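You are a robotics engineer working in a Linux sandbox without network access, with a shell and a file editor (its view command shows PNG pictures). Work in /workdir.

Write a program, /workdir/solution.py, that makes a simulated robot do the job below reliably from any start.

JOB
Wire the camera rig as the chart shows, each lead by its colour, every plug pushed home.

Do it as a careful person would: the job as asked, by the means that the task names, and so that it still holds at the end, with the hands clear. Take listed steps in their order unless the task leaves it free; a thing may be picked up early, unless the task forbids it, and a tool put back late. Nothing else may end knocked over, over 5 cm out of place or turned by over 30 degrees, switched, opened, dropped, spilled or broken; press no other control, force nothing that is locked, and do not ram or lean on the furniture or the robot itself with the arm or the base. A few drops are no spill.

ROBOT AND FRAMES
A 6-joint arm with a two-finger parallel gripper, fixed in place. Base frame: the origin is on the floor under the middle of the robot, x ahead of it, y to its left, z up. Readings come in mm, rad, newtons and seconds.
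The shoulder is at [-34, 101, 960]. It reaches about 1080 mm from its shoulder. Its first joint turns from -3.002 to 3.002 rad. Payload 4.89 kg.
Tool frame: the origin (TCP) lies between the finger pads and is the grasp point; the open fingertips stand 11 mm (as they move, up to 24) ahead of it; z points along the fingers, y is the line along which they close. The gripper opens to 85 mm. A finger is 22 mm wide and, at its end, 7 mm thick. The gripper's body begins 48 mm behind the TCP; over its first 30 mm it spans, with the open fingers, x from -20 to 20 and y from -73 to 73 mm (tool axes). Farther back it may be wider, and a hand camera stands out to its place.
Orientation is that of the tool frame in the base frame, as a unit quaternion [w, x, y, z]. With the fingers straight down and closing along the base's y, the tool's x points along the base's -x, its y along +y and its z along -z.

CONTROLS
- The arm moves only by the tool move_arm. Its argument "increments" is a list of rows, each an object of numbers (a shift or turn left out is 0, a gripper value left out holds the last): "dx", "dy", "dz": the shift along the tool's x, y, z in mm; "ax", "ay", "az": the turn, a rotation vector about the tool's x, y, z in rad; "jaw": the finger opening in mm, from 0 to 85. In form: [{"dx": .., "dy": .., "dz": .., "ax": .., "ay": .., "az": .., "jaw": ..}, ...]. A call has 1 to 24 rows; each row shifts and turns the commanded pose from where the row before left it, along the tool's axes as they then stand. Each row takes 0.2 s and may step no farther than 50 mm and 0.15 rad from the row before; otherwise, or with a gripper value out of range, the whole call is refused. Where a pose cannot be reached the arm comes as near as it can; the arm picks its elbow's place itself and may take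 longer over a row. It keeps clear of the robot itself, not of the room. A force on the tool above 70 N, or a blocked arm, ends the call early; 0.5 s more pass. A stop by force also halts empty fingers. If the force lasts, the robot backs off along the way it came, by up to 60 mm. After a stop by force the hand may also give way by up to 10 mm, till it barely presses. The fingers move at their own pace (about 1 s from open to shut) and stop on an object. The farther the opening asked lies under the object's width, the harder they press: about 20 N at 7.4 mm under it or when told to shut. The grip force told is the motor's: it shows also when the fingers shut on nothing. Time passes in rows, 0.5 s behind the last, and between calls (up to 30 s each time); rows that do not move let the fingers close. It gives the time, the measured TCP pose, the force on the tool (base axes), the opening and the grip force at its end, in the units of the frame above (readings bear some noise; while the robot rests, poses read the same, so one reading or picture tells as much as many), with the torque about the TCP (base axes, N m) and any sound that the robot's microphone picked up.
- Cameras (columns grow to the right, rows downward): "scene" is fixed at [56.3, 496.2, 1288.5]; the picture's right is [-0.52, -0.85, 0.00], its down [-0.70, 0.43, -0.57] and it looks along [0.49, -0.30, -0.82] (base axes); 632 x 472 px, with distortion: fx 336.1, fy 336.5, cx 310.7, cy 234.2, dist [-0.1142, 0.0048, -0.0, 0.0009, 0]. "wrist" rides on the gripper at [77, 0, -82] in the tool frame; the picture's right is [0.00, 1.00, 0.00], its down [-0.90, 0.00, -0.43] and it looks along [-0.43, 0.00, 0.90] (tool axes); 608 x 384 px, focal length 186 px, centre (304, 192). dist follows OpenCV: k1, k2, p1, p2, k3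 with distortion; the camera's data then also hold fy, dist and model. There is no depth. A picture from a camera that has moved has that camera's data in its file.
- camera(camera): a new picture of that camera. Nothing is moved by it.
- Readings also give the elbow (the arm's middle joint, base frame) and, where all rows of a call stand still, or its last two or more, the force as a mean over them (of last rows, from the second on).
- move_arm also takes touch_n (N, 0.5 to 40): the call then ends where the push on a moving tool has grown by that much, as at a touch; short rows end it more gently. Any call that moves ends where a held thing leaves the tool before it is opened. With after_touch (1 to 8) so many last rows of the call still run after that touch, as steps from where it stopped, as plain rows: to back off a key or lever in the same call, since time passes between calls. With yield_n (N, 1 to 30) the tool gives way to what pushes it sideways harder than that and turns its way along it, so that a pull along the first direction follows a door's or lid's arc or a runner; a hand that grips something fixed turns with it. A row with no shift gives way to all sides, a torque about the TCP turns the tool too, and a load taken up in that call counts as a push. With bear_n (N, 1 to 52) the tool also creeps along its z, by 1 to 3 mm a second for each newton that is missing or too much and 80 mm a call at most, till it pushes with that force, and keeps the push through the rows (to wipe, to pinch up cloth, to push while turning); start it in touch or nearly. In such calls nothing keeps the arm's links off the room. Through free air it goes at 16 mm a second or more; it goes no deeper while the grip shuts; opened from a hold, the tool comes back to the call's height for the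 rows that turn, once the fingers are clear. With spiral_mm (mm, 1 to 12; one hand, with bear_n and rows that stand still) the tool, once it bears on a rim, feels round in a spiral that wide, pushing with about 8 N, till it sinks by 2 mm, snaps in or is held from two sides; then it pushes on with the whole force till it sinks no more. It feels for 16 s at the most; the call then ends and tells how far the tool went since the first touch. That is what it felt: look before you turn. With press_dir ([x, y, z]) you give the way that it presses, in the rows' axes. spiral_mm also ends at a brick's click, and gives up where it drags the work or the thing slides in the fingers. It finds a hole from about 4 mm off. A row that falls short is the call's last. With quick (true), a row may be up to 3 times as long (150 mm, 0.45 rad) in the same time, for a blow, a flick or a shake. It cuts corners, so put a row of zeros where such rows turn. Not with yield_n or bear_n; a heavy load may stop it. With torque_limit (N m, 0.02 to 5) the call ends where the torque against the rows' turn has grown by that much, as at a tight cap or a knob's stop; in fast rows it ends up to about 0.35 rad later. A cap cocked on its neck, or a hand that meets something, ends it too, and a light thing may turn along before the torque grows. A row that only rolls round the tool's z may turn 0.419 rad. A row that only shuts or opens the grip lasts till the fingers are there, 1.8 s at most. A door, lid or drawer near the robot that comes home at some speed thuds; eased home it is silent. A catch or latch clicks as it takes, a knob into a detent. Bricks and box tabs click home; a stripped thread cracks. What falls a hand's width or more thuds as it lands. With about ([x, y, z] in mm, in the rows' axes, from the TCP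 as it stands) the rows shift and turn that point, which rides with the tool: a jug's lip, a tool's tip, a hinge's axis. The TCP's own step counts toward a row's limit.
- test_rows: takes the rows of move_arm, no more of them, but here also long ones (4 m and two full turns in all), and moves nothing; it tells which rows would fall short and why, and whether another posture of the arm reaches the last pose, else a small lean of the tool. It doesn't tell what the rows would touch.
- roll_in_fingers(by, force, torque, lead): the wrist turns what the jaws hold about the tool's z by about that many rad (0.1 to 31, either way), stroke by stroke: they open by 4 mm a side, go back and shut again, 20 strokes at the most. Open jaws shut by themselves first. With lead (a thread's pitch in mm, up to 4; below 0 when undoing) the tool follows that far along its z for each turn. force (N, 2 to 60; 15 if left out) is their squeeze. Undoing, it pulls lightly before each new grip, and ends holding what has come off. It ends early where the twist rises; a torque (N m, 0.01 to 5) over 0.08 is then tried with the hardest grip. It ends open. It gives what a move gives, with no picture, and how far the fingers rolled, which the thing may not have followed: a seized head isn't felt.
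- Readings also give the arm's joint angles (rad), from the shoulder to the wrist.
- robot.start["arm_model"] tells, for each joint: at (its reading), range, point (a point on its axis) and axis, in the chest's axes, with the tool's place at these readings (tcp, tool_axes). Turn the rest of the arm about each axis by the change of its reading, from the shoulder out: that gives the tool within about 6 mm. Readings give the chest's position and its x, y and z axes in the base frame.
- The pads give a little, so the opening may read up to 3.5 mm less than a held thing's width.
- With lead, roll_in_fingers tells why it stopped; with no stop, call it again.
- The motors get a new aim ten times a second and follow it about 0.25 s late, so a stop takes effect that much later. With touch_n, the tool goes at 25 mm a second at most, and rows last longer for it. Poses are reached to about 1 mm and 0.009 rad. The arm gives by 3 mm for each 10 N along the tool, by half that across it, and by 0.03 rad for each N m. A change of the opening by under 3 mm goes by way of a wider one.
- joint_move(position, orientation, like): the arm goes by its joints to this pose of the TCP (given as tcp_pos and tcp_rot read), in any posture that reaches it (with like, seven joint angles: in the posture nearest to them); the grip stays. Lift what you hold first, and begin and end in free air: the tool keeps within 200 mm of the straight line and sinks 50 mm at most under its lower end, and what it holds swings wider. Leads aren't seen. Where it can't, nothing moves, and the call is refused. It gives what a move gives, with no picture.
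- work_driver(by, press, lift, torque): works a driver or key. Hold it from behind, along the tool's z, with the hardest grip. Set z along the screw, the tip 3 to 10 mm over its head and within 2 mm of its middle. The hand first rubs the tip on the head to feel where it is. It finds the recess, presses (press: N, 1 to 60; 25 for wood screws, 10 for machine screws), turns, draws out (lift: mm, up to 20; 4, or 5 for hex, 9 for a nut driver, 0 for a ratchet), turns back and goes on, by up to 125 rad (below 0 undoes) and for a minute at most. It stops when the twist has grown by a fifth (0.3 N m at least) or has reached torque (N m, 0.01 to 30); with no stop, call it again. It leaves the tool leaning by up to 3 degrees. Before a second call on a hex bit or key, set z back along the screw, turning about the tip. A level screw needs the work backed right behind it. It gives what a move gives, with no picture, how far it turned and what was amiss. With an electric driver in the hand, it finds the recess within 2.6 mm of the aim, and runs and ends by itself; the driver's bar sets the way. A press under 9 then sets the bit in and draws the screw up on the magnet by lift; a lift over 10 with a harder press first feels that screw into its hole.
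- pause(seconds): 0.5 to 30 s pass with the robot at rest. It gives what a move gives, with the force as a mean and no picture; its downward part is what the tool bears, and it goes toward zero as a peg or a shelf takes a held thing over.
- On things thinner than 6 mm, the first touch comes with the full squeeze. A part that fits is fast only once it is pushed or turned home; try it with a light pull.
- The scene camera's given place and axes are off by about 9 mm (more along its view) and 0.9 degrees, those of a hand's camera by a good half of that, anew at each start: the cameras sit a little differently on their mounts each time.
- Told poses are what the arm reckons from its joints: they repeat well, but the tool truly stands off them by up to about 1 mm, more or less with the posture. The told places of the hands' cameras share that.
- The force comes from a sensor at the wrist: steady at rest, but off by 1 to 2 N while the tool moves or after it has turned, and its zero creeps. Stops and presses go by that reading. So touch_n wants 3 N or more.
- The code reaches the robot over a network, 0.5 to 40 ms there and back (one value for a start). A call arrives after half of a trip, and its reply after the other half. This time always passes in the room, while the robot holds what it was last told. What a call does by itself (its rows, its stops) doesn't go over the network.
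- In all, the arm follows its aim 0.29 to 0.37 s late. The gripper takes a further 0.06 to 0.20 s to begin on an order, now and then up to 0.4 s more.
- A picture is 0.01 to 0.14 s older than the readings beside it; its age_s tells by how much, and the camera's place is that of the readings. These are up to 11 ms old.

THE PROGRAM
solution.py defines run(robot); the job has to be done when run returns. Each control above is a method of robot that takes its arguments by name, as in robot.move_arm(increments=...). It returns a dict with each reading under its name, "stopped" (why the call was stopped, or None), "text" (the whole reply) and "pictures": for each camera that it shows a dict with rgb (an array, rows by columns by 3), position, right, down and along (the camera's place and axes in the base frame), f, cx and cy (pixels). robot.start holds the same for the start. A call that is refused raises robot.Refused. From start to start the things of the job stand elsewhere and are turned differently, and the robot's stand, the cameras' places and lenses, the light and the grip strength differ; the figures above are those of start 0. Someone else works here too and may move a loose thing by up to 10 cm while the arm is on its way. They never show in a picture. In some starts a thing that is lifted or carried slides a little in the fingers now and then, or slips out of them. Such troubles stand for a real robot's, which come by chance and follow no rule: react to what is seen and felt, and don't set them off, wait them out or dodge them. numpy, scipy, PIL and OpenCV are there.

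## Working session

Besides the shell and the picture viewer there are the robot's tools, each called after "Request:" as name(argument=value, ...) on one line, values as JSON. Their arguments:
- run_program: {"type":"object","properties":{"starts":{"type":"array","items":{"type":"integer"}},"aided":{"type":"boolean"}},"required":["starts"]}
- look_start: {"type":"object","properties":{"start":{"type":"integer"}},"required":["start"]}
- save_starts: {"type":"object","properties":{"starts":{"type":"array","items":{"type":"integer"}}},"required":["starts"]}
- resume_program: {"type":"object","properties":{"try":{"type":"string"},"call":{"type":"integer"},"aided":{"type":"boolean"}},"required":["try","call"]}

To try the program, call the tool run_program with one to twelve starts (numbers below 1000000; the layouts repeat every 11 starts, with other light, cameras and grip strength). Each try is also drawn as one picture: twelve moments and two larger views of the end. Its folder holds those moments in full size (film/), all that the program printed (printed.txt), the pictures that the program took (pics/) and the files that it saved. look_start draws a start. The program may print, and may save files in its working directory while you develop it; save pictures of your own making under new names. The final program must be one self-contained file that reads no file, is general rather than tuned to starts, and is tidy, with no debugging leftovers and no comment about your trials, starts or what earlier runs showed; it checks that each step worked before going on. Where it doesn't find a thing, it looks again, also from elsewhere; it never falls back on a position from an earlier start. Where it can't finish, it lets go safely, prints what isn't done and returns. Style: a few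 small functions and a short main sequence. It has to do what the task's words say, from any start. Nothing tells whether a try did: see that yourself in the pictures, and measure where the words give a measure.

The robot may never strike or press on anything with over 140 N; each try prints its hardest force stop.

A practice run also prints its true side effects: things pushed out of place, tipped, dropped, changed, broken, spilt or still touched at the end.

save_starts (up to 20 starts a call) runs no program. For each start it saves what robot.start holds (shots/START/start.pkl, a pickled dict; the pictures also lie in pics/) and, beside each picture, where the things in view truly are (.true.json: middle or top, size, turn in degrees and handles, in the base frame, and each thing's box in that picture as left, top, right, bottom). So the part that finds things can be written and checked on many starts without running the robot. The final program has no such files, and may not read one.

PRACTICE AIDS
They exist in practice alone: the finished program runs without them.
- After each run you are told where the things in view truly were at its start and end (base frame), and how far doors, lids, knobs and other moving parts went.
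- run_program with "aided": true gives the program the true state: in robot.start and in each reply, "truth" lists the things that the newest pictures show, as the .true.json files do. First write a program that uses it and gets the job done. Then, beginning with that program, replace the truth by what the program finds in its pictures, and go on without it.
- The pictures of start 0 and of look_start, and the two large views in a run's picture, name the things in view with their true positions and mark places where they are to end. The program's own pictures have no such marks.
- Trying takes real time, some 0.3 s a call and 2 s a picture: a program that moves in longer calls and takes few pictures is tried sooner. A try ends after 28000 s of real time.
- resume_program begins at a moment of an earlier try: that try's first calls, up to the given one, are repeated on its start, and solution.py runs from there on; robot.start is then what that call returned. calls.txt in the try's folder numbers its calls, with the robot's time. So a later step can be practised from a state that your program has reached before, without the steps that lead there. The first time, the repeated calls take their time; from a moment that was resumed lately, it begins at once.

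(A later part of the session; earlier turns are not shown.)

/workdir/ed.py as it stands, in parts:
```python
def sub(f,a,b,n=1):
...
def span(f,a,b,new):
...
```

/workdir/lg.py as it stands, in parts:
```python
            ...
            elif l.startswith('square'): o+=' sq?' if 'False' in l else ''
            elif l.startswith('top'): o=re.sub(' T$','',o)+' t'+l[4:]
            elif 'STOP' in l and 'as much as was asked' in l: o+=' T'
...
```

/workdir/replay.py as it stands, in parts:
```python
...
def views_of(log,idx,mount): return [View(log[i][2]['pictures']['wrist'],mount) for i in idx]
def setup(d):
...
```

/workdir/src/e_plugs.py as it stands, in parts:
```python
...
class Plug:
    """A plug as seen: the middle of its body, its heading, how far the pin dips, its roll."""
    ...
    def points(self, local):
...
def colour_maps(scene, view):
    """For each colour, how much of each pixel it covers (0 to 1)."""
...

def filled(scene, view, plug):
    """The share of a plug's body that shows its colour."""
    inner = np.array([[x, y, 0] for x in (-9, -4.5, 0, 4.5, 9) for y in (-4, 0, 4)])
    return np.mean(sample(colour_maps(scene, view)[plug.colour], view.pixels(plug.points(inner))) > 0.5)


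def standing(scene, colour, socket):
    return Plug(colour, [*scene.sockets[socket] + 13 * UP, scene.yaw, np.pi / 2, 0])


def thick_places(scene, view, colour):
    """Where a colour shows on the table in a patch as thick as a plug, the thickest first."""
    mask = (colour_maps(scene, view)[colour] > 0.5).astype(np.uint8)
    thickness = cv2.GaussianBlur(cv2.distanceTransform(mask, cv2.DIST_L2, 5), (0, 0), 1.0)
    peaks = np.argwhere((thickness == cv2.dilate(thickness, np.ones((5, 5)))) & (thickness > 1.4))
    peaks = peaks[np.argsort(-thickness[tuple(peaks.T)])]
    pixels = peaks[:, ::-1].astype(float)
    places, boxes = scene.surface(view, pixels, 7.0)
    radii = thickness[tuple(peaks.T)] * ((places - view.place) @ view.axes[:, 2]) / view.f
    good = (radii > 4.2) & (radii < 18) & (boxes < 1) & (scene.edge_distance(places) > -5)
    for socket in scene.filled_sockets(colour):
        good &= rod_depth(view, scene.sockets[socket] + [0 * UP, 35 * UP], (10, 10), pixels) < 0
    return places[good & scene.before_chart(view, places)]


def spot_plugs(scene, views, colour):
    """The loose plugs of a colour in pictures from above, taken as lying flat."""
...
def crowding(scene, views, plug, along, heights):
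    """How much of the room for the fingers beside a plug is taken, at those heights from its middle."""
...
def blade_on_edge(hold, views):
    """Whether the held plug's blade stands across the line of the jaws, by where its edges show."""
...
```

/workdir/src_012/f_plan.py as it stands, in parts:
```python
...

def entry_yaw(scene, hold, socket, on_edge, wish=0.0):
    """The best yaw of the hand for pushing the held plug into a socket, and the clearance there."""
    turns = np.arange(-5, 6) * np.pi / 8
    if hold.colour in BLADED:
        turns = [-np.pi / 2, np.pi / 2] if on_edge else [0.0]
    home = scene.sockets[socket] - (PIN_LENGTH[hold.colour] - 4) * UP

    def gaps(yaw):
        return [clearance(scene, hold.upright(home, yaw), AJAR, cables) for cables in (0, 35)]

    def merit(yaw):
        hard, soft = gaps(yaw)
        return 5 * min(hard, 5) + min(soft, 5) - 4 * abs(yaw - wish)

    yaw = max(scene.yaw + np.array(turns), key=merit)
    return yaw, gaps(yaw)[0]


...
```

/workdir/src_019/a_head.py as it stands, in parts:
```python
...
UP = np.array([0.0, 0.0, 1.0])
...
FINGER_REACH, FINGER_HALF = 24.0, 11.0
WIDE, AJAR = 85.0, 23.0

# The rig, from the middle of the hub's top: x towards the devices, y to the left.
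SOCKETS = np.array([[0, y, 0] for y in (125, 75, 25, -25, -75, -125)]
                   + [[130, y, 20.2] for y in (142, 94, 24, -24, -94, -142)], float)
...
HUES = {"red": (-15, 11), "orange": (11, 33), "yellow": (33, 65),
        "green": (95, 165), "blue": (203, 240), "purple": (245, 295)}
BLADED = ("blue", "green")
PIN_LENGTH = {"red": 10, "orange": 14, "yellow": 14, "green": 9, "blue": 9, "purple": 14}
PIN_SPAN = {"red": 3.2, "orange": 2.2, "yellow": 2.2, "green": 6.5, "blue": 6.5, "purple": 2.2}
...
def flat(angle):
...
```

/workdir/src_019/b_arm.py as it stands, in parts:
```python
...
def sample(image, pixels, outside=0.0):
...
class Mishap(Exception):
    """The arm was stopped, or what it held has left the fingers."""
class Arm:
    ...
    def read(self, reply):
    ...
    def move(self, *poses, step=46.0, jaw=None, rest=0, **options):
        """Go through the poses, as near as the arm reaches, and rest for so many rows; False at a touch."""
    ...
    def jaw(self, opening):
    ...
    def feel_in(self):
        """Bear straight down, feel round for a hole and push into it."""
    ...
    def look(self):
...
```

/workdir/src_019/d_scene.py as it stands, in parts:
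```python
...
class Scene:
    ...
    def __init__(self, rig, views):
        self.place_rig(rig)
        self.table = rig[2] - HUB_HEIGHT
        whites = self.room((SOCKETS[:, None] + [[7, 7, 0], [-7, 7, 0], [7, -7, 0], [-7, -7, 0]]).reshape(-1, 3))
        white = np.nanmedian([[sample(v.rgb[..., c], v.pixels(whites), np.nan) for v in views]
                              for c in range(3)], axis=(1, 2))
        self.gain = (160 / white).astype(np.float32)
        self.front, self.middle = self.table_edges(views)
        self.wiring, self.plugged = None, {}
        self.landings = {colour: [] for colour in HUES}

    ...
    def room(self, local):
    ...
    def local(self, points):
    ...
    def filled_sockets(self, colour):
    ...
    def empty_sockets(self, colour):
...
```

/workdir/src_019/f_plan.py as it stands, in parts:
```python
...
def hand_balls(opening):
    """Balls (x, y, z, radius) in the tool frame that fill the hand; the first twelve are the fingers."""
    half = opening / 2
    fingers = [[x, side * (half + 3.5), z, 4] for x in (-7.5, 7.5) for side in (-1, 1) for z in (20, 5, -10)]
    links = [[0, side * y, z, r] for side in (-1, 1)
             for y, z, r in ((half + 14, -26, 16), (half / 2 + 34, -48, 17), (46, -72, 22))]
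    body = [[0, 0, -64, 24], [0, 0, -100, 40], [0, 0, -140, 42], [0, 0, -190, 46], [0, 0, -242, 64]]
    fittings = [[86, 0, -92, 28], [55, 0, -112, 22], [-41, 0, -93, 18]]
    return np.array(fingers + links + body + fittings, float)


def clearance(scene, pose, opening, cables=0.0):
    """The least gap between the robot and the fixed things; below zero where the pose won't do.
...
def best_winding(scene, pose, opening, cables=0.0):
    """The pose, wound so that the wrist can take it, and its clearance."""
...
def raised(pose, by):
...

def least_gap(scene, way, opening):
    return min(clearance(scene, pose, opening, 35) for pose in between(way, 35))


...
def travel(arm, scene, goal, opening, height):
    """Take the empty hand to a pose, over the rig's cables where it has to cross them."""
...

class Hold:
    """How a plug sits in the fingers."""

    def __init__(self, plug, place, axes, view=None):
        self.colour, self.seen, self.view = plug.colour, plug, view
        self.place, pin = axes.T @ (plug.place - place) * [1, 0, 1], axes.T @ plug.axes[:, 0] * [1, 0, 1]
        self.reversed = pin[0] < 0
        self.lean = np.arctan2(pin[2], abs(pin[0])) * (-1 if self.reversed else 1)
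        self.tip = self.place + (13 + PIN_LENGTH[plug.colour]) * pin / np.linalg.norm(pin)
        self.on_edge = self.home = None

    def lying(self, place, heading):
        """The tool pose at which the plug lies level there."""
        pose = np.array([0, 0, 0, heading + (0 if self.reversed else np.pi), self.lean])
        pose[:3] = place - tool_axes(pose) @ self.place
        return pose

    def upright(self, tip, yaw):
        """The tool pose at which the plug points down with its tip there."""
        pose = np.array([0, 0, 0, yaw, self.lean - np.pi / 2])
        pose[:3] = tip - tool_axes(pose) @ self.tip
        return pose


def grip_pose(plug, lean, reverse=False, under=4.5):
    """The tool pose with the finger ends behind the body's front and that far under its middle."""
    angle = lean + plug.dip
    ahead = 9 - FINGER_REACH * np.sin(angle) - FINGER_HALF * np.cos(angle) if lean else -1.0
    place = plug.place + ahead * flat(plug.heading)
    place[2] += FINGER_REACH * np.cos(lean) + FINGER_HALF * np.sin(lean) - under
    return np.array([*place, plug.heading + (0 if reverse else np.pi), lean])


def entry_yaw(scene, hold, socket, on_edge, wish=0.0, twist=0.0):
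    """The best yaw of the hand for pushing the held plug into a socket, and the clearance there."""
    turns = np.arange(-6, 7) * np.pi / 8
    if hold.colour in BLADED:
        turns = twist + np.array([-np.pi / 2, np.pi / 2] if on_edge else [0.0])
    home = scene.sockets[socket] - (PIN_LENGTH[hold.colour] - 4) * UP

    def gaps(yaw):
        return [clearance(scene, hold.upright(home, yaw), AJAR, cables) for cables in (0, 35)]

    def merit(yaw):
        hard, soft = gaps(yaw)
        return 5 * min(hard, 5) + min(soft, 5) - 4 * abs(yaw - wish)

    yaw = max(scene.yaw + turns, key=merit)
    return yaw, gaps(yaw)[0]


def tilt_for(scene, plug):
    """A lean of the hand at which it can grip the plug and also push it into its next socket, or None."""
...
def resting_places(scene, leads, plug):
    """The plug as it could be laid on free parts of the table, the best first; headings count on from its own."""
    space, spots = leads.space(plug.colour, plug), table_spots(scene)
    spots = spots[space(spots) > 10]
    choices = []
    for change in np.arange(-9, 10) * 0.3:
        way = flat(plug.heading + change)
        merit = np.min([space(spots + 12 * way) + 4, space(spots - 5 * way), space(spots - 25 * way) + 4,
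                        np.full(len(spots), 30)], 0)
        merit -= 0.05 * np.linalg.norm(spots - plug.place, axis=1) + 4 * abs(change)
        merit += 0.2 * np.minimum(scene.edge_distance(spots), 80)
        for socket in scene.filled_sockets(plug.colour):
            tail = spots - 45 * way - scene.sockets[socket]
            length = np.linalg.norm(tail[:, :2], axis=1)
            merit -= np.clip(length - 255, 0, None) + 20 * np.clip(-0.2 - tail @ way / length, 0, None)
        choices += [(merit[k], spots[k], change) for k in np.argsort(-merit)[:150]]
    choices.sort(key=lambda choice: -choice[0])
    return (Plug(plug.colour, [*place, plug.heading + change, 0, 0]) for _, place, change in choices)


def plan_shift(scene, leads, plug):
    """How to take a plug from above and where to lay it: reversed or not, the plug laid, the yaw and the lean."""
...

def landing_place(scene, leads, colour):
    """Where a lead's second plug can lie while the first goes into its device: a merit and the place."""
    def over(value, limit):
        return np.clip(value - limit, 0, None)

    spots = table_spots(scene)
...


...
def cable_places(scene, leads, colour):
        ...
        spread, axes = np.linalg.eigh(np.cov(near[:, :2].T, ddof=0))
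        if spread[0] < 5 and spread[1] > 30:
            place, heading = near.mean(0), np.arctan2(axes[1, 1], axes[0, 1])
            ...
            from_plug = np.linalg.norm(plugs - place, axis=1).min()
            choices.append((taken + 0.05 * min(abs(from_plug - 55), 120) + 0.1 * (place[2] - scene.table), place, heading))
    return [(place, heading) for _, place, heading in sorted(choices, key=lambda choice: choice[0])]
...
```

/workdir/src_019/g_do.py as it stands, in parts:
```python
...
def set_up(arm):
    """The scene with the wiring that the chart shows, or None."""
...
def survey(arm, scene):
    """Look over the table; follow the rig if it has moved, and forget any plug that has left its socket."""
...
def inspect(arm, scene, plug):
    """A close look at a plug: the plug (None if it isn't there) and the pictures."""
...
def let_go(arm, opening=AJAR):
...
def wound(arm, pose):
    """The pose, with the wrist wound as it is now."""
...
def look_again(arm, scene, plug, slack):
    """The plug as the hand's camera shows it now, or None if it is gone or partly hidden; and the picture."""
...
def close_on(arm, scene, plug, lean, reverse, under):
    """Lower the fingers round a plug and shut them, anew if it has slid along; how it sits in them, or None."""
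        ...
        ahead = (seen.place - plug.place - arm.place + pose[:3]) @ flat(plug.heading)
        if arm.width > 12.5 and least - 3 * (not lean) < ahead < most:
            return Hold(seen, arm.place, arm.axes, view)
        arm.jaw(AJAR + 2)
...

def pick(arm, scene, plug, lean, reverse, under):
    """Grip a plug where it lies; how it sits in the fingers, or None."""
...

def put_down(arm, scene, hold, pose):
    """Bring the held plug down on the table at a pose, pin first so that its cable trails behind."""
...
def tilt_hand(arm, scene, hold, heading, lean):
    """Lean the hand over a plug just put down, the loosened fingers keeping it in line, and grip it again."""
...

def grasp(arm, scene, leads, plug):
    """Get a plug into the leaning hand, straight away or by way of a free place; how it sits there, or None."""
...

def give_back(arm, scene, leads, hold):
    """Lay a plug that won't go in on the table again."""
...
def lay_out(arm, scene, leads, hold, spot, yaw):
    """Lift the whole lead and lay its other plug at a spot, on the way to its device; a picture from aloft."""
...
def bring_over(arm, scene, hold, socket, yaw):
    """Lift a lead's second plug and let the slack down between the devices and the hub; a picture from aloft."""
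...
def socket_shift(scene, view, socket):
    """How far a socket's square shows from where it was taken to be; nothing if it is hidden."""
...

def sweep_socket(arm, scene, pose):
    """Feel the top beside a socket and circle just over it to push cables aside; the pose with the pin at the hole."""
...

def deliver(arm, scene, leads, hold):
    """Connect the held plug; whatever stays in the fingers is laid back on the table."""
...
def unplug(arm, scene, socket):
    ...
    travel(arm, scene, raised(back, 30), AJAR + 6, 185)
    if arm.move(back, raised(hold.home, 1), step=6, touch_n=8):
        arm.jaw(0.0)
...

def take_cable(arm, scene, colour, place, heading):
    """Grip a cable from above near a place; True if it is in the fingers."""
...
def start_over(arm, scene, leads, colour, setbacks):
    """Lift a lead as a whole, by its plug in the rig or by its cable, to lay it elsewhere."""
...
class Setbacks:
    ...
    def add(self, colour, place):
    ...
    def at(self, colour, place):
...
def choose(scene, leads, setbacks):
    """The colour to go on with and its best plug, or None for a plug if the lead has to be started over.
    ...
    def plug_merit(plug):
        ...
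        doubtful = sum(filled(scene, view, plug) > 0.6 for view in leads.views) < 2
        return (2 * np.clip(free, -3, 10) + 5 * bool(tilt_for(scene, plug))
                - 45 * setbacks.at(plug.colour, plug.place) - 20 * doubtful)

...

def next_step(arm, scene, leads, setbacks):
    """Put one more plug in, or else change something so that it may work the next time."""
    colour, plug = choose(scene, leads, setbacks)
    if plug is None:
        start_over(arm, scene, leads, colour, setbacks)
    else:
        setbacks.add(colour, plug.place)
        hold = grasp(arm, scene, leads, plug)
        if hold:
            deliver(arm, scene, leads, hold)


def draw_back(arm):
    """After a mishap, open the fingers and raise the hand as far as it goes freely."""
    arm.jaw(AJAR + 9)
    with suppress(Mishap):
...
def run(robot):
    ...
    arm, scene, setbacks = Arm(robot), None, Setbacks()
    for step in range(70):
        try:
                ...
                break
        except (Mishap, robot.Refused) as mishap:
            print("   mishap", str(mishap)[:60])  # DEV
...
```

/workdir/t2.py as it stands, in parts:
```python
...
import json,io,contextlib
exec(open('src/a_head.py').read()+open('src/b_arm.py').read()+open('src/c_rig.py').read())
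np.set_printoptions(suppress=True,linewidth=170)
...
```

```bash
cd /workdir && python3 - <<'E'
from ed import *
sub('a_head.py','PIN_LENGTH = {"red": 10,','PIN_LENGTH = {"red": 9,')
sub('f_plan.py','[[86, 0, -92, 28], [55, 0, -112, 22], [-41, 0, -93, 18]]','[[86, 0, -92, 28], [55, 0, -112, 22], [-41, 0, -93, 18], [-41, 13, -111, 14], [-41, -13, -111, 14]]')
sub('f_plan.py','''def least_gap(''','''def moved(pose, by, heading):
    return pose + [*by * flat(heading), 0, 0]


def least_gap(''')
span('f_plan.py','class Hold:','    def lying(','''class Hold:
    """How a plug sits in the fingers."""

    def __init__(self, plug, arm, view):
        self.colour, self.seen, self.view = plug.colour, plug, view
        self.on_edge = self.home = None
        self.measure(plug, arm.place, arm.axes)

    def measure(self, plug, place, axes):
        self.place, pin = axes.T @ (plug.place - place) * [1, 0, 1], axes.T @ plug.axes[:, 0] * [1, 0, 1]
        self.reversed = pin[0] < 0
        self.lean = np.arctan2(pin[2], abs(pin[0])) * (-1 if self.reversed else 1)
        self.tip = self.place + (13 + PIN_LENGTH[plug.colour]) * pin / np.linalg.norm(pin)

'''.replace('plug, arm, view)','plug, place, axes, view=None)').replace('arm.place, arm.axes','place, axes'))
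sub('f_plan.py','on_edge, wish=0.0, twist=0.0)','on_edge, wish=0.0)')
sub('f_plan.py','turns = twist + np.array(','turns = np.array(')
sub('f_plan.py','''        choices += [(merit[k], spots[k], change)''','''        for earlier in scene.rests[plug.colour]:
            merit -= 0.3 * np.clip(50 - np.linalg.norm(spots - earlier, axis=1), 0, None)
        choices += [(merit[k], spots[k], change)''')
sub('d_scene.py','''        self.landings = {colour: [] for colour in HUES}''','''        self.landings, self.rests = ({colour: [] for colour in HUES} for _ in range(2))''')
sub('f_plan.py','''def landing_place(''','''def way_in(scene, views, plug):
    """How far ahead of a plug the fingers have room to come down, to slide along it from there."""
    def cost(ahead):
        high, low = (crowding(scene, views, plug, (ahead - 12, ahead + 11), heights) for heights in ((1, 5), (-5,)))
        poses = (moved(grip_pose(plug, 0, reverse), ahead, plug.heading) for reverse in (False, True))
        blocked = max(best_winding(scene, pose, AJAR)[1] for pose in poses) < 1
        return high + (0.5 * low + 0.0015 * abs(ahead) + blocked) * (ahead != 0)

    return min(range(-40, 41, 8), key=cost)


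def landing_place(''')
sub('f_plan.py','''        if spread[0] < 5 and spread[1] > 30:''','''        if spread[0] < 16 and spread[1] > 30:''')
sub('f_plan.py','''            choices.append((taken + 0.05 * min(abs(from_plug - 55), 120) + 0.1 * (place[2] - scene.table), place, heading))''','''            cost = taken + 3 * max(spread[0] - 5, 0) + 0.1 * (place[2] - scene.table)
            choices.append((cost + 0.05 * min(abs(from_plug - 55), 120) + 3 * max(30 - from_plug, 0), place, heading))''')
span('e_plugs.py','def filled(','def thick_places','''def filled(scene, view, plug):
    """The share of a plug's body that shows its colour, not counting a cable across it."""
    pixels = view.pixels(plug.points([[x, y, 0] for x in (-9, -4.5, 0, 4.5, 9) for y in (-4, 0, 4)]))
    shown = {colour: sample(cover, pixels) > 0.5 for colour, cover in colour_maps(scene, view).items()}
    own = shown.pop(plug.colour)
    return own.sum() / max(np.sum(own | ~np.any(list(shown.values()), 0)), 11)


def standing(scene, colour, socket, proud=0.0):
    return Plug(colour, [*scene.sockets[socket] + (13 + proud) * UP, scene.yaw, np.pi / 2, 0])


''')
sub('g_do.py','''        if arm.width > 12.5 and least''','''        if 12.5 < arm.width < (16.5 if lean else 21) and least''')
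span('g_do.py','def pick(','def put_down','''def pick(arm, scene, plug, lean, reverse, under, ahead=0):
    """Grip a plug where it lies, the fingers coming down that far ahead of it; how it sits in them, or None."""
    travel(arm, scene, raised(grip_pose(plug, lean, reverse, under), 30), AJAR, 80)
    plug = look_again(arm, scene, plug, [6, 6, 0, 0.4, 0, 0])[0]
    if plug is None:
        return None
    pose = wound(arm, grip_pose(plug, lean, reverse, under))
    start = moved(pose, ahead, plug.heading)
    arm.move(raised(start, 16), step=15)
    if ahead:
        arm.move(start, pose, step=4, touch_n=8)
    return close_on(arm, scene, plug, lean, reverse, under)


''')
span('g_do.py','def grasp(','def give_back','''def grasp(arm, scene, leads, plug, views):
    """Get a plug into the leaning hand, straight away or by way of a free place; how it sits there, or None."""
    def depth(along):
        over_cable = crowding(scene, views, plug, along, (-5,)) > 0.02
        return np.clip(plug.place[2] - scene.table - (4.8 if over_cable else 2.5), 2.2, 6)

    level = abs(plug.dip) < 0.15 and abs(plug.roll) < 0.25
    lean = level and crowding(scene, views, plug, (-22, 11), (1, 5)) < 0.02 and tilt_for(scene, plug)
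    print("   crowd %.2f %.2f" % tuple(crowding(scene, views, plug, (-22, 11), h) for h in ((1, 5), (-5,))))  # DEV
    print("   lean", lean)  # DEV
    hold = lean and pick(arm, scene, plug, lean, False, depth((-22, 11)))
    if hold:
        return hold
    plan, ahead = plan_shift(scene, leads, plug), way_in(scene, views, plug)
    print("   shift", plan and (plan[0], plan[1].place[:2].round().tolist(), round(np.degrees(plan[1].heading)), plan[3]))  # DEV
    if ahead: print("   slide", ahead)  # DEV
    hold = plan and pick(arm, scene, plug, 0, plan[0], depth((ahead - 12, ahead + 11)), ahead)
    if not hold:
        return None
    reverse, laid, yaw, lean = plan
    scene.rests[plug.colour].append(laid.place)
    pose = hold.lying(laid.place, laid.heading)
    put_down(arm, scene, hold, np.array([*pose[:3], yaw, pose[4]]))
    return let_go(arm, AJAR + 9) if reverse else tilt_hand(arm, scene, hold, laid.heading, lean)


''')
span('g_do.py','def sweep_socket','def deliver','''def feel_top(arm, scene, pose):
    """The pose at the height where the pin meets the top, felt at two places beside the hole."""
    heights = []
    for heading in (scene.yaw, scene.yaw + np.pi / 2):
        beside = moved(pose, 14, heading)
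        arm.move(raised(beside, 11), step=15)
        arm.move(raised(beside, -6), step=3, touch_n=5)
        heights.append(arm.place[2] - pose[2])
    print("   top %.1f/%.1f" % tuple(heights))  # DEV
    return raised(pose, min(*heights, 8))


def sweep(arm, scene, pose, radius):
    """Push cables away from a socket with the pin: outwards from the hole, once round it and back."""
    pose, ring = raised(pose, 1.3), []
    for heading in scene.yaw + np.arange(15) * np.pi / 6:
        free = (r for r in range(radius, 14, -4) if clearance(scene, moved(pose, r, heading), 14) > 1)
        ring.append(moved(pose, next(free, 14), heading))
    arm.move(raised(arm.pose, 8), raised(pose, 8), raised(pose, 3), step=8)
    if not arm.move(pose, *ring, pose, step=8, touch_n=12):
        print("   sweep stopped")  # DEV
        arm.move(raised(arm.pose, 8), raised(pose, 8), raised(pose, 3), step=8)


def push_in(arm, scene, hold, socket, yaw, radius):
    """Clear a socket and push the held plug into it; how deep the pin went, and whether it snapped."""
    way = SOCKETS[socket] + [[20 * (socket < 6), 0, 70], [0, 0, 32]]
    arm.move(*(hold.upright(tip, yaw) for tip in scene.room(way)), step=20, rest=1)
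    pose = feel_top(arm, scene, hold.upright(scene.sockets[socket] + socket_shift(scene, arm.look(), socket), yaw))
    sweep(arm, scene, pose, radius)
    arm.look()  # DEV
    arm.feel_in()
    sank = -arm.reply.get("the tool went since the first touch", [0, 0, 0])[2]  # DEV
    print("   in %d yaw %.2f" % (socket, yaw - scene.yaw), arm.reply.get("heard"), "depth %.1f sank %.1f" % (pose[2] - arm.place[2], sank), (arm.place - pose[:3])[:2], arm.width)  # DEV
    return pose[2] - arm.place[2], "snap" in str(arm.reply.get("heard"))


def draw_out(arm, scene, hold, socket, depth):
    """Shut the fingers on a plug whose pin is that deep in a socket, and draw it out."""
    arm.jaw(0.0)
    if not 12.5 < arm.width < 21:
        raise Mishap("the plug isn't in the fingers")
    hold.measure(standing(scene, hold.colour, socket, max(PIN_LENGTH[hold.colour] - depth, 0)), arm.place, arm.axes)
    scene.plugged.pop(socket, None)
    arm.move(raised(arm.pose, 20), step=5)


def plug_in(arm, scene, hold, socket, wish):
    """Push the held plug in till it snaps home at its full depth, and let go; or else keep hold of it."""
    for radius, excess in ((22, 0.2), (42, -0.4), (22, -0.6), (42, -0.8)):
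        yaw, gap = entry_yaw(scene, hold, socket, hold.on_edge, wish)
        if arm.width < 12.5 or gap < -4:
            return
        depth, snapped = push_in(arm, scene, hold, socket, yaw, radius)
        if snapped and depth > PIN_LENGTH[hold.colour] + excess:
            scene.plugged[socket], hold.home = hold, arm.pose
            return let_go(arm)
        if depth > 5:
            arm.jaw(arm.width + 3.5)
            fingers = grip_height(arm.pose) - scene.sockets[socket][2]
            arm.move(raised(arm.pose, np.clip(5 - fingers, 0, 4)), step=4)
            draw_out(arm, scene, hold, socket, depth)
        elif hold.colour in BLADED:
            hold.on_edge = not hold.on_edge
        arm.move(raised(arm.pose, 50), step=12)


def connect(arm, scene, leads, hold):
    """Take the held plug to its socket, the device's first, and plug it in."""
    socket = scene.empty_sockets(hold.colour)[0]
    if scene.filled_sockets(hold.colour):
        wish = np.sign(scene.local(arm.place)[1]) * (1.9 if socket > 5 else 0.15)
        view = bring_over(arm, scene, hold, socket, np.clip(wish, -1.5, 1.5))
    else:
        spot = landing_place(scene, leads, hold.colour)[1]
        scene.landings[hold.colour].append(spot)
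        print("   land", spot.round(), scene.local(spot).round())  # DEV
        wish = np.sign(scene.local(spot)[1]) * 1.9
        view = lay_out(arm, scene, leads, hold, spot, np.clip(wish, -1.5, 1.5))
    if hold.on_edge is None:
        hold.on_edge = hold.colour in BLADED and blade_on_edge(hold, [hold.view, view])
    plug_in(arm, scene, hold, socket, wish)


'''.replace('grip_height(arm.pose)','arm.place[2] - finger_drop(arm.pose[4])'))
sub('f_plan.py','''def grip_pose(''','''def finger_drop(lean):
    """How far the fingers reach below the tool's origin."""
    return FINGER_REACH * np.cos(lean) + FINGER_HALF * np.sin(abs(lean))


def grip_pose(''')
sub('f_plan.py','place[2] += FINGER_REACH * np.cos(lean) + FINGER_HALF * np.sin(lean) - under','place[2] += finger_drop(lean) - under')
span('g_do.py','    if arm.move(back, raised(hold.home, 1)','def take_cable','''    if not arm.move(back, raised(hold.home, 0.4), step=6, touch_n=8):
        return let_go(arm)
    draw_out(arm, scene, hold, socket, PIN_LENGTH[hold.colour])
    return hold


''')
span('g_do.py','def next_step','def draw_back','''def next_step(arm, scene, leads, setbacks):
    """Put one more plug in, or else change something so that it may work the next time."""
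    colour, sighting = choose(scene, leads, setbacks)
    if sighting is None:
        return start_over(arm, scene, leads, colour, setbacks)
    setbacks.add(colour, sighting.place)
    plug, views = inspect(arm, scene, sighting)
    if plug is None:
        return setbacks.add(colour, sighting.place)
    hold = grasp(arm, scene, leads, plug, views)
    if hold:
        deliver(arm, scene, leads, hold)


''')
span('g_do.py','    for step in range(70)','        except (Mishap','''    for steps_left in range(STEPS, -1, -1):
        try:
            scene = scene or set_up(arm)
            if scene:
                leads = survey(arm, scene)
                print("[%d] %.0fs" % (len(REC.log), arm.reply["clock"]), sorted(scene.plugged))  # DEV
                if len(scene.plugged) == len(SOCKETS):
                    print("All six leads are connected.")
                    return
                if steps_left:
                    next_step(arm, scene, leads, setbacks)
            elif steps_left < STEPS - 1:
                break
''')
sub('a_head.py','WIDE, AJAR = 85.0, 23.0\n','WIDE, AJAR = 85.0, 23.0\nSTEPS = 45\n')
E
sed -i "s/l.startswith('top'): o=re.sub(' T\$','',o)/l.startswith('top'): o=re.sub('( T){1,2}\$','',o)/" lg.py; grep -n "top'" lg.py; sh mk.sh
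```

```text
20:            elif l.startswith('top'): o=re.sub('( T){1,2}$','',o)+' t'+l[4:]
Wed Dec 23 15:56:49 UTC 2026
```

```bash
cd /workdir && cat > t28.py <<'E'
from replay import *
for d,calls in (('019_start29',(480,495)),('019_start26',(126,364)),('019_start36',(484,)),('019_start30',(289,))):
    log,P,steps,mount,scene=setup(d)
    t=open(f'runs/{d}/log.txt').read()
    for c in calls:
        m=re.search(r'\[%d\] .*?seen (\w+) \[(.*?)\]'%c,t,re.S); s=np.array(m[2].split(),float); s[3:]=np.radians(s[3:])
        plug=Plug(m[1],s); views=views_of(log,[i for i in P if i>c][:2],mount)
        print(d,c,plug,way_in(scene,views,plug),[round(crowding(scene,views,plug,(a-12,a+11),(1,5)),2) for a in range(-40,41,8)])
    for c in (steps[0],steps[5],steps[10]):
        v=views_of(log,[i for i in P if i<c][-5:],mount)
        print({k:len(spot_plugs(scene,v,k)) for k in HUES})
E
python3 t28.py
```

```text
019_start29 480 blue [ 611.   -91.7  747.4 -124.9    0.8    0. ] m0.000 24 [np.float64(0.1), np.float64(0.1), np.float64(0.11), np.float64(0.15), np.float64(0.2), np.float64(0.18), np.float64(0.11), np.float64(0.04), np.float64(0.0), np.float64(0.0), np.float64(0.0)]
019_start29 495 blue [ 629.  -108.6  747.7 -107.4    0.9    5.9] m0.000 16 [np.float64(0.07), np.float64(0.16), np.float64(0.26), np.float64(0.3), np.float64(0.23), np.float64(0.11), np.float64(0.03), np.float64(0.0), np.float64(0.0), np.float64(0.0), np.float64(0.0)]
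{'red': 2, 'orange': 2, 'yellow': 2, 'green': 2, 'blue': 2, 'purple': 2}
{'red': 0, 'orange': 1, 'yellow': 2, 'green': 0, 'blue': 6, 'purple': 2}
{'red': 0, 'orange': 1, 'yellow': 0, 'green': 0, 'blue': 6, 'purple': 2}
019_start26 126 green [ 744.9  428.2  752.6 -118.4   -1.8    0.6] m0.000 32 [np.float64(0.0), np.float64(0.0), np.float64(0.0), np.float64(0.04), np.float64(0.07), np.float64(0.07), np.float64(0.03), np.float64(0.01), np.float64(0.0), np.float64(0.0), np.float64(0.0)]
019_start26 364 blue [668.8 568.3 748.  120.8   5.6  -6.5] m0.000 16 [np.float64(0.02), np.float64(0.01), np.float64(0.02), np.float64(0.15), np.float64(0.22), np.float64(0.21), np.float64(0.07), np.float64(0.0), np.float64(0.0), np.float64(0.0), np.float64(0.0)]
{'red': 2, 'orange': 2, 'yellow': 2, 'green': 1, 'blue': 2, 'purple': 2}
{'red': 0, 'orange': 2, 'yellow': 2, 'green': 1, 'blue': 2, 'purple': 1}
{'red': 0, 'orange': 2, 'yellow': 0, 'green': 1, 'blue': 2, 'purple': 0}
019_start36 484 orange [ 689.9  373.5  751.1 -103.4   -3.6   -0.3] m0.000 24 [np.float64(0.0), np.float64(0.0), np.float64(0.0), np.float64(0.09), np.float64(0.21), np.float64(0.22), np.float64(0.11), np.float64(0.0), np.float64(0.0), np.float64(0.0), np.float64(0.0)]
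{'red': 2, 'orange': 2, 'yellow': 2, 'green': 3, 'blue': 2, 'purple': 2}
{'red': 0, 'orange': 2, 'yellow': 1, 'green': 3, 'blue': 2, 'purple': 0}
{'red': 0, 'orange': 1, 'yellow': 0, 'green': 1, 'blue': 0, 'purple': 1}
019_start30 289 purple [740.6 486.4 746.4 103.1   0.4  -6.8] m0.000 16 [np.float64(0.0), np.float64(0.0), np.float64(0.03), np.float64(0.07), np.float64(0.11), np.float64(0.08), np.float64(0.04), np.float64(0.0), np.float64(0.0), np.float64(0.0), np.float64(0.0)]
{'red': 2, 'orange': 2, 'yellow': 2, 'green': 2, 'blue': 2, 'purple': 2}
{'red': 0, 'orange': 0, 'yellow': 2, 'green': 1, 'blue': 2, 'purple': 2}
{'red': 0, 'orange': 0, 'yellow': 2, 'green': 0, 'blue': 2, 'purple': 1}
```

```bash
cd /workdir && python3 - <<'E'
from ed import *
sub('g_do.py','''        return (2 * np.clip(free, -3, 10) + 5 * bool(tilt_for(scene, plug))
                - 45 * setbacks.at(plug.colour, plug.place) - 20 * doubtful)''','''        return (2 * np.clip(free, -3, 10) + 5 * bool(tilt_for(scene, plug)) - 20 * doubtful
                - 45 * setbacks.at(plug.colour, plug.place) - 50 * hemmed_in(scene, plug))''')
sub('f_plan.py','''        poses = (moved(grip_pose(plug, 0, reverse), ahead, plug.heading) for reverse in (False, True))
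        blocked = max(best_winding(scene, pose, AJAR)[1] for pose in poses) < 1
        return high + (0.5 * low + 0.0015 * abs(ahead) + blocked) * (ahead != 0)''','''        return high + (0.5 * low + 0.0015 * abs(ahead) + hemmed_in(scene, plug, ahead)) * (ahead != 0)''')
sub('f_plan.py','''def way_in(''','''def hemmed_in(scene, plug, ahead=0):
    """Whether the fixed things leave the hand no room to come down on a plug, or that far ahead of it."""
    poses = (moved(grip_pose(plug, 0, reverse), ahead, plug.heading) for reverse in (False, True))
    return bool(max(best_winding(scene, pose, AJAR)[1] for pose in poses) < 1)


def way_in(''')
E
python3 t28.py | grep -c m0; sh mk.sh
```

```text
6
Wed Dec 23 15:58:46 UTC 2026
```

Request:
run_program(starts=[29,36,26,33], aided=true)

```text
start 29: the program ran to its end; ended at 1378 s after 705 calls; force stops 0; side effects: none; picture: runs/021_start29/film.png
truly, at the start (base frame, mm): blue lead middle [742.0, -61.0, 744.0]; blue plug middle [643.0, -130.0, 747.0], turned 41.0 degrees; blue plug middle [625.0, -94.0, 747.0], turned -85.0 degrees; green lead middle [833.0, 499.0, 744.0]; green plug middle [712.0, 489.0, 747.0], turned -9.0 degrees; green plug middle [715.0, 529.0, 747.0], turned -93.0 degrees; yellow lead middle [756.0, -211.0, 743.0]; yellow plug middle [633.0, -223.0, 747.0], turned -24.0 degrees; yellow plug middle [635.0, -183.0, 747.0], turned -35.0 degrees; purple lead middle [677.0, 684.0, 743.0]; purple plug middle [570.0, 622.0, 747.0], turned 1.0 degrees; purple plug middle [555.0, 659.0, 747.0], turned -10.0 degrees; orange lead middle [734.0, 487.0, 743.0]; orange plug middle [611.0, 468.0, 747.0], turned -175.0 degrees; orange plug middle [611.0, 508.0, 747.0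], turned -98.0 degrees; red lead middle [783.0, -35.0, 745.0]
truly, at the end (base frame, mm): blue lead middle [693.0, 297.0, 855.0]; blue plug middle [749.0, 335.0, 818.0], turned -90.0 degrees; green lead middle [637.0, 158.0, 829.0]; green plug middle [744.0, 101.0, 819.0], turned -93.0 degrees; green plug middle [618.0, 271.0, 798.0], turned 89.0 degrees; yellow lead middle [677.0, 305.0, 809.0]; yellow plug middle [748.0, 288.0, 816.0], turned 111.0 degrees; yellow plug middle [617.0, 221.0, 796.0], turned -88.0 degrees; purple lead middle [700.0, 144.0, 865.0]; purple plug middle [616.0, 171.0, 796.0], turned 179.0 degrees; purple plug middle [747.0, 218.0, 816.0], turned 21.0 degrees; orange lead middle [724.0, 134.0, 846.0]; orange plug middle [615.0, 121.0, 796.0], turned 89.0 degrees; orange plug middle [744.0, 52.0, 816.0], turned 25.0 degrees; red lead middle [652.0, 151.0, 821.0]; red plug middle [746.0, 170.0, 818.0], turned -116.0 degrees
All six leads are connected.

start 36: the program ran to its end; ended at 1256 s after 638 calls; force stops 0; side effects: none; picture: runs/021_start36/film.png
truly, at the start (base frame, mm): blue lead middle [737.0, -197.0, 743.0]; blue plug middle [631.0, -257.0, 747.0], turned 70.0 degrees; blue plug middle [618.0, -220.0, 747.0], turned -71.0 degrees; green lead middle [700.0, 292.0, 743.0]; green plug middle [605.0, 217.0, 747.0], turned -93.0 degrees; green plug middle [602.0, 257.0, 747.0], turned -154.0 degrees; yellow lead middle [764.0, -341.0, 743.0]; yellow plug middle [644.0, -374.0, 747.0], turned -14.0 degrees; yellow plug middle [640.0, -334.0, 747.0], turned -25.0 degrees; purple lead middle [875.0, 438.0, 743.0]; purple plug middle [762.0, 488.0, 747.0], turned -53.0 degrees; purple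 plug middle [784.0, 522.0, 747.0], turned -64.0 degrees; orange lead middle [795.0, 311.0, 743.0]; orange plug middle [675.0, 339.0, 747.0], turned -22.0 degrees; orange plug middle [691.0, 376.0, 747.0], turned -19.0 degrees; red lead middle [730.0, -128.0, 743.0]
truly, at the end (base frame, mm): blue lead middle [785.0, 244.0, 808.0]; blue plug middle [698.0, 203.0, 799.0], turned 90.0 degrees; blue plug middle [828.0, 219.0, 818.0], turned -89.0 degrees; green lead middle [750.0, 28.0, 835.0]; green plug middle [828.0, -17.0, 818.0], turned 89.0 degrees; green plug middle [699.0, 152.0, 798.0], turned 92.0 degrees; yellow lead middle [773.0, 185.0, 824.0]; yellow plug middle [699.0, 102.0, 796.0], turned -178.0 degrees; yellow plug middle [829.0, 171.0, 816.0], turned 0.0 degrees; purple lead middle [791.0, 21.0, 833.0]; purple plug middle [829.0, 101.0, 816.0], turned -27.0 degrees; purple plug middle [699.0, 52.0, 796.0], turned -88.0 degrees; orange lead middle [809.0, -35.0, 840.0]; orange plug middle [829.0, -65.0, 816.0], turned -158.0 degrees; orange plug middle [698.0, 2.0, 796.0], turned -90.0 degrees; red lead middle [746.0, 37.0, 812.0]
All six leads are connected.

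start 26: the program ran to its end; ended at 1606 s after 943 calls; force stops 0; side effects: rig green lead a on the floor; rig green lead b on the floor; picture: runs/021_start26/film.png
truly, at the start (base frame, mm): blue lead middle [744.0, -147.0, 743.0]; blue plug middle [624.0, -133.0, 747.0], turned 167.0 degrees; blue plug middle [635.0, -95.0, 747.0], turned 119.0 degrees; green lead middle [862.0, 460.0, 743.0]; green plug middle [742.0, 423.0, 747.0], turned 175.0 degrees; green plug middle [750.0, 442.0, 747.0], turned -6.0 degrees; yellow lead middle [693.0, -163.0, 746.0]; yellow plug middle [590.0, -227.0, 747.0], turned 28.0 degrees; yellow plug middle [571.0, -192.0, 747.0], turned -6.0 degrees; purple lead middle [695.0, 589.0, 743.0]; purple plug middle [571.0, 567.0, 747.0], turned -111.0 degrees; purple plug middle [575.0, 606.0, 747.0], turned -99.0 degrees; orange lead middle [763.0, 520.0, 743.0]; orange plug middle [638.0, 517.0, 747.0], turned -96.0 degrees; orange plug middle [645.0, 556.0, 747.0], turned 21.0 degrees; red lead middle [842.0, -89.0, 743.0]
truly, at the end (base frame, mm): blue lead middle [716.0, 353.0, 814.0]; blue plug middle [740.0, 337.0, 818.0], turned -93.0 degrees; blue plug middle [609.0, 329.0, 798.0], turned -93.0 degrees; green lead middle [565.0, -525.0, 3.0]; yellow lead middle [683.0, 306.0, 822.0]; yellow plug middle [602.0, 229.0, 796.0], turned 178.0 degrees; yellow plug middle [737.0, 289.0, 816.0], turned -4.0 degrees; purple lead middle [682.0, 251.0, 824.0]; purple plug middle [599.0, 179.0, 796.0], turned -161.0 degrees; purple plug middle [732.0, 219.0, 816.0], turned -25.0 degrees; orange lead middle [648.0, 44.0, 807.0]; orange plug middle [596.0, 129.0, 796.0], turned 86.0 degrees; orange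 plug middle [721.0, 53.0, 816.0], turned -115.0 degrees; red lead middle [629.0, 179.0, 825.0]; red plug middle [593.0, 80.0, 798.0], turned 133.0 degrees; red plug middle [729.0, 171.0, 818.0], turned 111.0 degrees
Not done: green

start 33: the program ran to its end; ended at 1150 s after 593 calls; force stops 0; side effects: none; picture: runs/021_start33/film.png
truly, at the start (base frame, mm): blue lead middle [677.0, -17.0, 743.0]; blue plug middle [573.0, -80.0, 747.0], turned 41.0 degrees; blue plug middle [558.0, -43.0, 747.0], turned -49.0 degrees; green lead middle [797.0, 540.0, 744.0]; green plug middle [682.0, 499.0, 747.0], turned 114.0 degrees; green plug middle [676.0, 547.0, 747.0], turned 8.0 degrees; yellow lead middle [730.0, -174.0, 743.0]; yellow plug middle [606.0, -173.0, 747.0], turned -30.0 degrees; yellow plug middle [613.0, -134.0, 747.0], turned -41.0 degrees; purple lead middle [627.0, 603.0, 743.0]; purple plug middle [507.0, 572.0, 747.0], turned 26.0 degrees; purple plug middle [504.0, 612.0, 747.0], turned -20.0 degrees; orange lead middle [681.0, 545.0, 743.0]; orange plug middle [578.0, 482.0, 747.0], turned 15.0 degrees; orange plug middle [558.0, 518.0, 747.0], turned -124.0 degrees; red lead middle [755.0, 33.0, 767.0]
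truly, at the end (base frame, mm): blue lead middle [636.0, 424.0, 810.0]; blue plug middle [550.0, 387.0, 798.0], turned 86.0 degrees; blue plug middle [681.0, 390.0, 818.0], turned -95.0 degrees; green lead middle [643.0, 278.0, 855.0]; green plug middle [545.0, 336.0, 798.0], turned 83.0 degrees; green plug middle [657.0, 155.0, 818.0], turned 85.0 degrees; yellow lead middle [627.0, 375.0, 820.0]; yellow plug middle [676.0, 342.0, 816.0], turned 0.0 degrees; yellow plug middle [540.0, 287.0, 796.0], turned 20.0 degrees; purple lead middle [599.0, 325.0, 822.0]; purple plug middle [669.0, 273.0, 816.0], turned 105.0 degrees; purple plug middle [535.0, 237.0, 796.0], turned 21.0 degrees; orange lead middle [624.0, 112.0, 816.0]; orange plug middle [530.0, 187.0, 796.0], turned 62.0 degrees; orange plug middle [653.0, 107.0, 816.0], turned 17.0 degrees; red lead middle [651.0, 171.0, 829.0]
All six leads are connected.
```

```bash
cd /workdir; python3 lg.py 021_start29 021_start36 021_start33 021_start26 | cut -c1-250 | uniq -f2
```

```text
== 021_start29
36 n0 re(661,-55,748,-179,1,2) c0.01/0.06 L0.8 t0.4/0.4 in9y-2.0OK10.0
75 n1 re(780,-127,747,-70,0,3) L0.92 sq? t1.7/1.6 in5y0.0OK10.2
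112 n2 gr(711,487,748,175,0,5) c0.00/0.06 >632,575,141,L1.05 a(-21,1) a(-3,2) sq? t1.2/1.0 in10y-1.6OK10.7
163 n3 gr(693,-142,748,-118,3,6) L0.92 t0.3/0.1 in1y-1.6OK9.5
201 n4 or(612,507,748,180,0,3) >608,527,163,L0.8 T t-0.0/-0.0 in11y0.4OK15.0
249 n5 or(684,-241,751,-120,18,6) c0.00/0.07 >692,-133,-120,L0.8 T a(10,-1) a(7,-0) t-0.5/-0.5 in4y0.0OK15.2
297 n6 ye(637,-226,747,175,0,2) L1.05 t0.8/0.8 in7y2.0OK15.2
337 n7 ye(680,525,747,114,0,-0) L0.8 t1.3/1.3 in2y0.0OK15.0
374 n8 bl(649,-47,749,-119,16,-23)f0.60 >692,-97,-137,L0.92 a(9,0)f0.47
393 n8 pu(557,659,748,-159,0,0) >584,563,167,L0.8 T a(5,1) t0.1/0.1 in8y0.4OK15.4
439 n9 pu(714,484,748,115,1,-0) >716,503,115,L0.8 T a(2,1) sq? t1.3/1.0 in3y0.0OK15.1
483 n10 bl(630,-106,748,-108,1,6) c0.21/0.20 >644,-157,-108,L0.8 |slide 16 T T T |no grip [ 0.2 -0.5 5.9 -0. 0. ] 18.9
509 n10 bl(610,-82,748,-126,1,2) c0.02/0.00 >680,-133,-126,L0.8 T T |no grip [-0.6 -0.5 5.5 0. 0. ] 18.9
534 n10 bl(656,-28,753,-117,13,-29)f0.53
549 n10 |start over blue |cable [684.8 20. 749.5] [681.4 22.2 754.5] 4.260000686411743 T |cable width 3.7 [-0.2 -1. -0.8]
575 n10 bl(662,577,750,-6,-17,25) c0.01/0.00 >668,551,-6,L1.05 a(1,-0) T T |no grip [-0.8 -0.3 7.7 0. 0. ] 18.9
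602 n10 bl(555,593,748,163,3,2) L0.92 t0.7/0.5 in6y-1.6OK9.6
643 n11 bl(740,462,748,-145,1,-8) >728,479,129,L0.8 a(-3,2) sq? t1.6/4.8 in0y-1.6FAIL d9.4 s7.6 sq? t-2.2/0.8 in0y-1.6OK9.5
706 n12 |All six leads are connected.
== 021_start36
36 n0 re(605,-128,747,-154,1,2) >703,-275,-154,L0.92 a(4,-1) t0.7/1.0 in9y-2.0OK10.2
82 n1 re(766,-191,746,-88,2,4) c0.02/0.00 >847,-239,-88,L0.8 a(3,-1) t2.1/2.4 in5y0.0OK10.3
126 n2 pu(763,486,746,146,2,-6) >751,469,129,L0.92 a(5,1) SHORT SHORT SHORT t-0.2/0.1 in8y-0.4OK14.7
178 n3 pu(822,358,748,113,4,-2) c0.00/0.05 >799,397,113,L0.92 sq? t1.0/0.9 in3y0.0OK13.5 |[212] HEARD pop sq? t-2.2/-2.2 in3y0.0OK15.2
239 n4 ye(641,-334,747,-174,1,1) L1.05 t0.1/-0.1 in7y0.0OK14.4
280 n5 ye(786,418,747,110,1,-3) L0.8 t0.4/0.6 in2y0.0OK14.7
317 n6 bl(616,-220,747,-159,1,1) L1.05 sq? t0.3/0.0 in6y-1.6OK9.3
359 n7 bl(775,418,747,107,2,-1) >787,421,107,L0.8 T a(3,1) t0.8/0.8 in0y-1.6OK10.0
404 n8 gr(604,217,747,-176,1,-3) >643,445,167,L0.8 a(3,0) sq? t0.1/0.1 in10y1.6OK10.0
453 n9 gr(811,-204,746,-88,4,8) >763,-215,-88,L0.8 a(-7,-0) sq? t1.3/1.1 in1y-1.6OK9.6
503 n10 or(707,399,751,60,3,3) c0.10/0.22 >667,421,60,L0.92 |slide -24 a(4,1) T T T |no grip [-10. -14.2 8.6 0. 0. ] 18.9
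530 n10 |start over orange |cable [764.3 410.9 742.6] [764.3 410.9 744.7] 39.0703951147259 T |cable width 3.2 [ 0.2 -0.2 -3.5]
555 n10 or(681,-312,749,177,1,-22) >679,-311,177,L0.8 T t0.0/-0.2 in11y0.4OK14.6
602 n11 or(734,-299,747,-111,1,2) L0.8 t0.6/0.6 in4y0.0OK14.8
639 n12 |All six leads are connected.
== 021_start33
36 n0 pu(508,571,746,-175,0,-1) L0.8 t0.5/0.3 in8y2.0OK14.6
75 n1 pu(596,569,748,118,1,12) L0.92 t2.3/2.5 in3y0.4OK14.2
112 n2 ye(608,-174,747,170,0,-2) L1.05 a(-1,2) sq? t1.2/1.3 in7y0.0OK14.3
153 n3 ye(621,589,747,115,3,-4) L0.8 t1.5/1.5 in2y0.0OK14.1 |[180] HEARD pop t-1.4/-1.4 in2y0.4OK15.7
207 n4 bl(558,-44,747,-158,1,-0) L1.05 sq? t0.6/0.7 in6y-1.6OK9.7
249 n5 bl(638,591,747,101,2,-3) >628,614,118,L0.8 T a(3,1) t2.1/2.1 in0y-1.6OK9.9
294 n6 re(612,-20,748,90,2,-14) c0.05/0.05 >592,-34,90,L1.05 T a(10,1) t2.6/2.6 in9y0.4OK9.6
345 n7 re(600,-8,753,-128,31,1) >640,-58,-128,L0.92 T a(-16,-0) a(-4,0) t0.9/1.0 in5y-0.4OK9.1 |[383] HEARD pop t-0.6/-0.5 in5y-0.4OK9.7
410 n8 gr(675,546,746,-173,1,-2) c0.00/0.01 >616,602,153,L0.8 a(-5,2) sq? t1.4/1.3 in10y1.6OK10.3
463 n9 gr(641,-7,747,-123,2,4) >676,-34,-123,L0.8 T t0.2/0.2 in1y0.0OK10.1
509 n10 or(559,518,746,-157,0,-1) >556,566,168,L0.92 t0.5/0.6 in11y0.4OK14.5
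557 n11 or(580,-117,747,-123,0,-1) L0.8 t0.4/0.4 in4y-0.4OK14.7
594 n12 |All six leads are connected.
== 021_start26
38 n0 re(722,-68,747,179,0,-2) >726,-48,162,L0.8 T t2.1/2.6 in9y2.0OK10.4
85 n1 re(710,474,748,79,4,-9) >690,468,79,L0.8 T a(2,1) sq? t2.3/2.4 in5y0.8OK9.9
129 n2 gr(747,431,752,-124,9,-2)f0.87 c0.05/0.22 >690,432,-89,L0.8 |slide 24 a(4,-1) T T T |no grip [ -6.8 -13.9 5.8 -0. 0. ] 18.8
156 n2 pu(577,606,747,175,1,-2) >594,624,140,L1.05 a(5,1) t1.5/1.5 in8y-0.4OK14.7
203 n3 pu(701,491,747,111,0,-3) >690,468,77,L0.8 T a(9,1) a(8,1) sq? t1.4/1.4 in3y0.4OK14.4
251 n4 ye(573,-192,747,-151,1,4) L1.05 sq? t1.1/1.3 in7y0.0OK14.6
292 n5 ye(725,549,750,97,16,-4) c0.02/0.06 >642,456,97,L0.8 T a(3,1) sq? t1.9/1.8 in2y0.0OK14.8
336 n6 bl(623,-134,746,164,1,-3) L1.05 sq? t1.1/1.2 in6y-1.6OK9.6
378 n7 bl(671,568,749,121,12,-6) c0.12/0.12 >702,600,121,L0.92 |slide 16 T a(-2,1) a(-2,1) t2.5/2.5 in0y0.0OK10.0
427 n8 |start over green |cable [786.1 458.9 742.8] [786.5 457.7 744.6] 36.9330642144806 T |cable width 2.6 [0.2 0.6 0. ]
452 n8 gr(657,-216,754,113,36,-5) >654,-216,113,L1.05 T a(-32,-0)f0.00 |no grip [-0. -0.2 -0. 0. 0. ] 0.0
482 n8 or(647,539,747,179,-0,-7) c0.11/0.09 >654,576,144,L0.8 |slide -24 a(3,1) T t1.6/1.6 in11y-2.0OK15.2
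530 n9 or(637,-226,746,-113,1,3) L0.92 t1.1/1.2 in4y0.0OK15.3
567 n10 |start over green
578 n10 gr(679,-334,757,102,-40,37) >678,-264,102,L1.05 a(-10,-2) a(-10,-1) a(-8,-1) |[595] HEARD thud, thud, thud a(-29,-6)f0.00 |no grip [0.2 0.4 0.2 0. 0. ] 0.0
614 n10 |start over green
944 n10 |Not done: green
```

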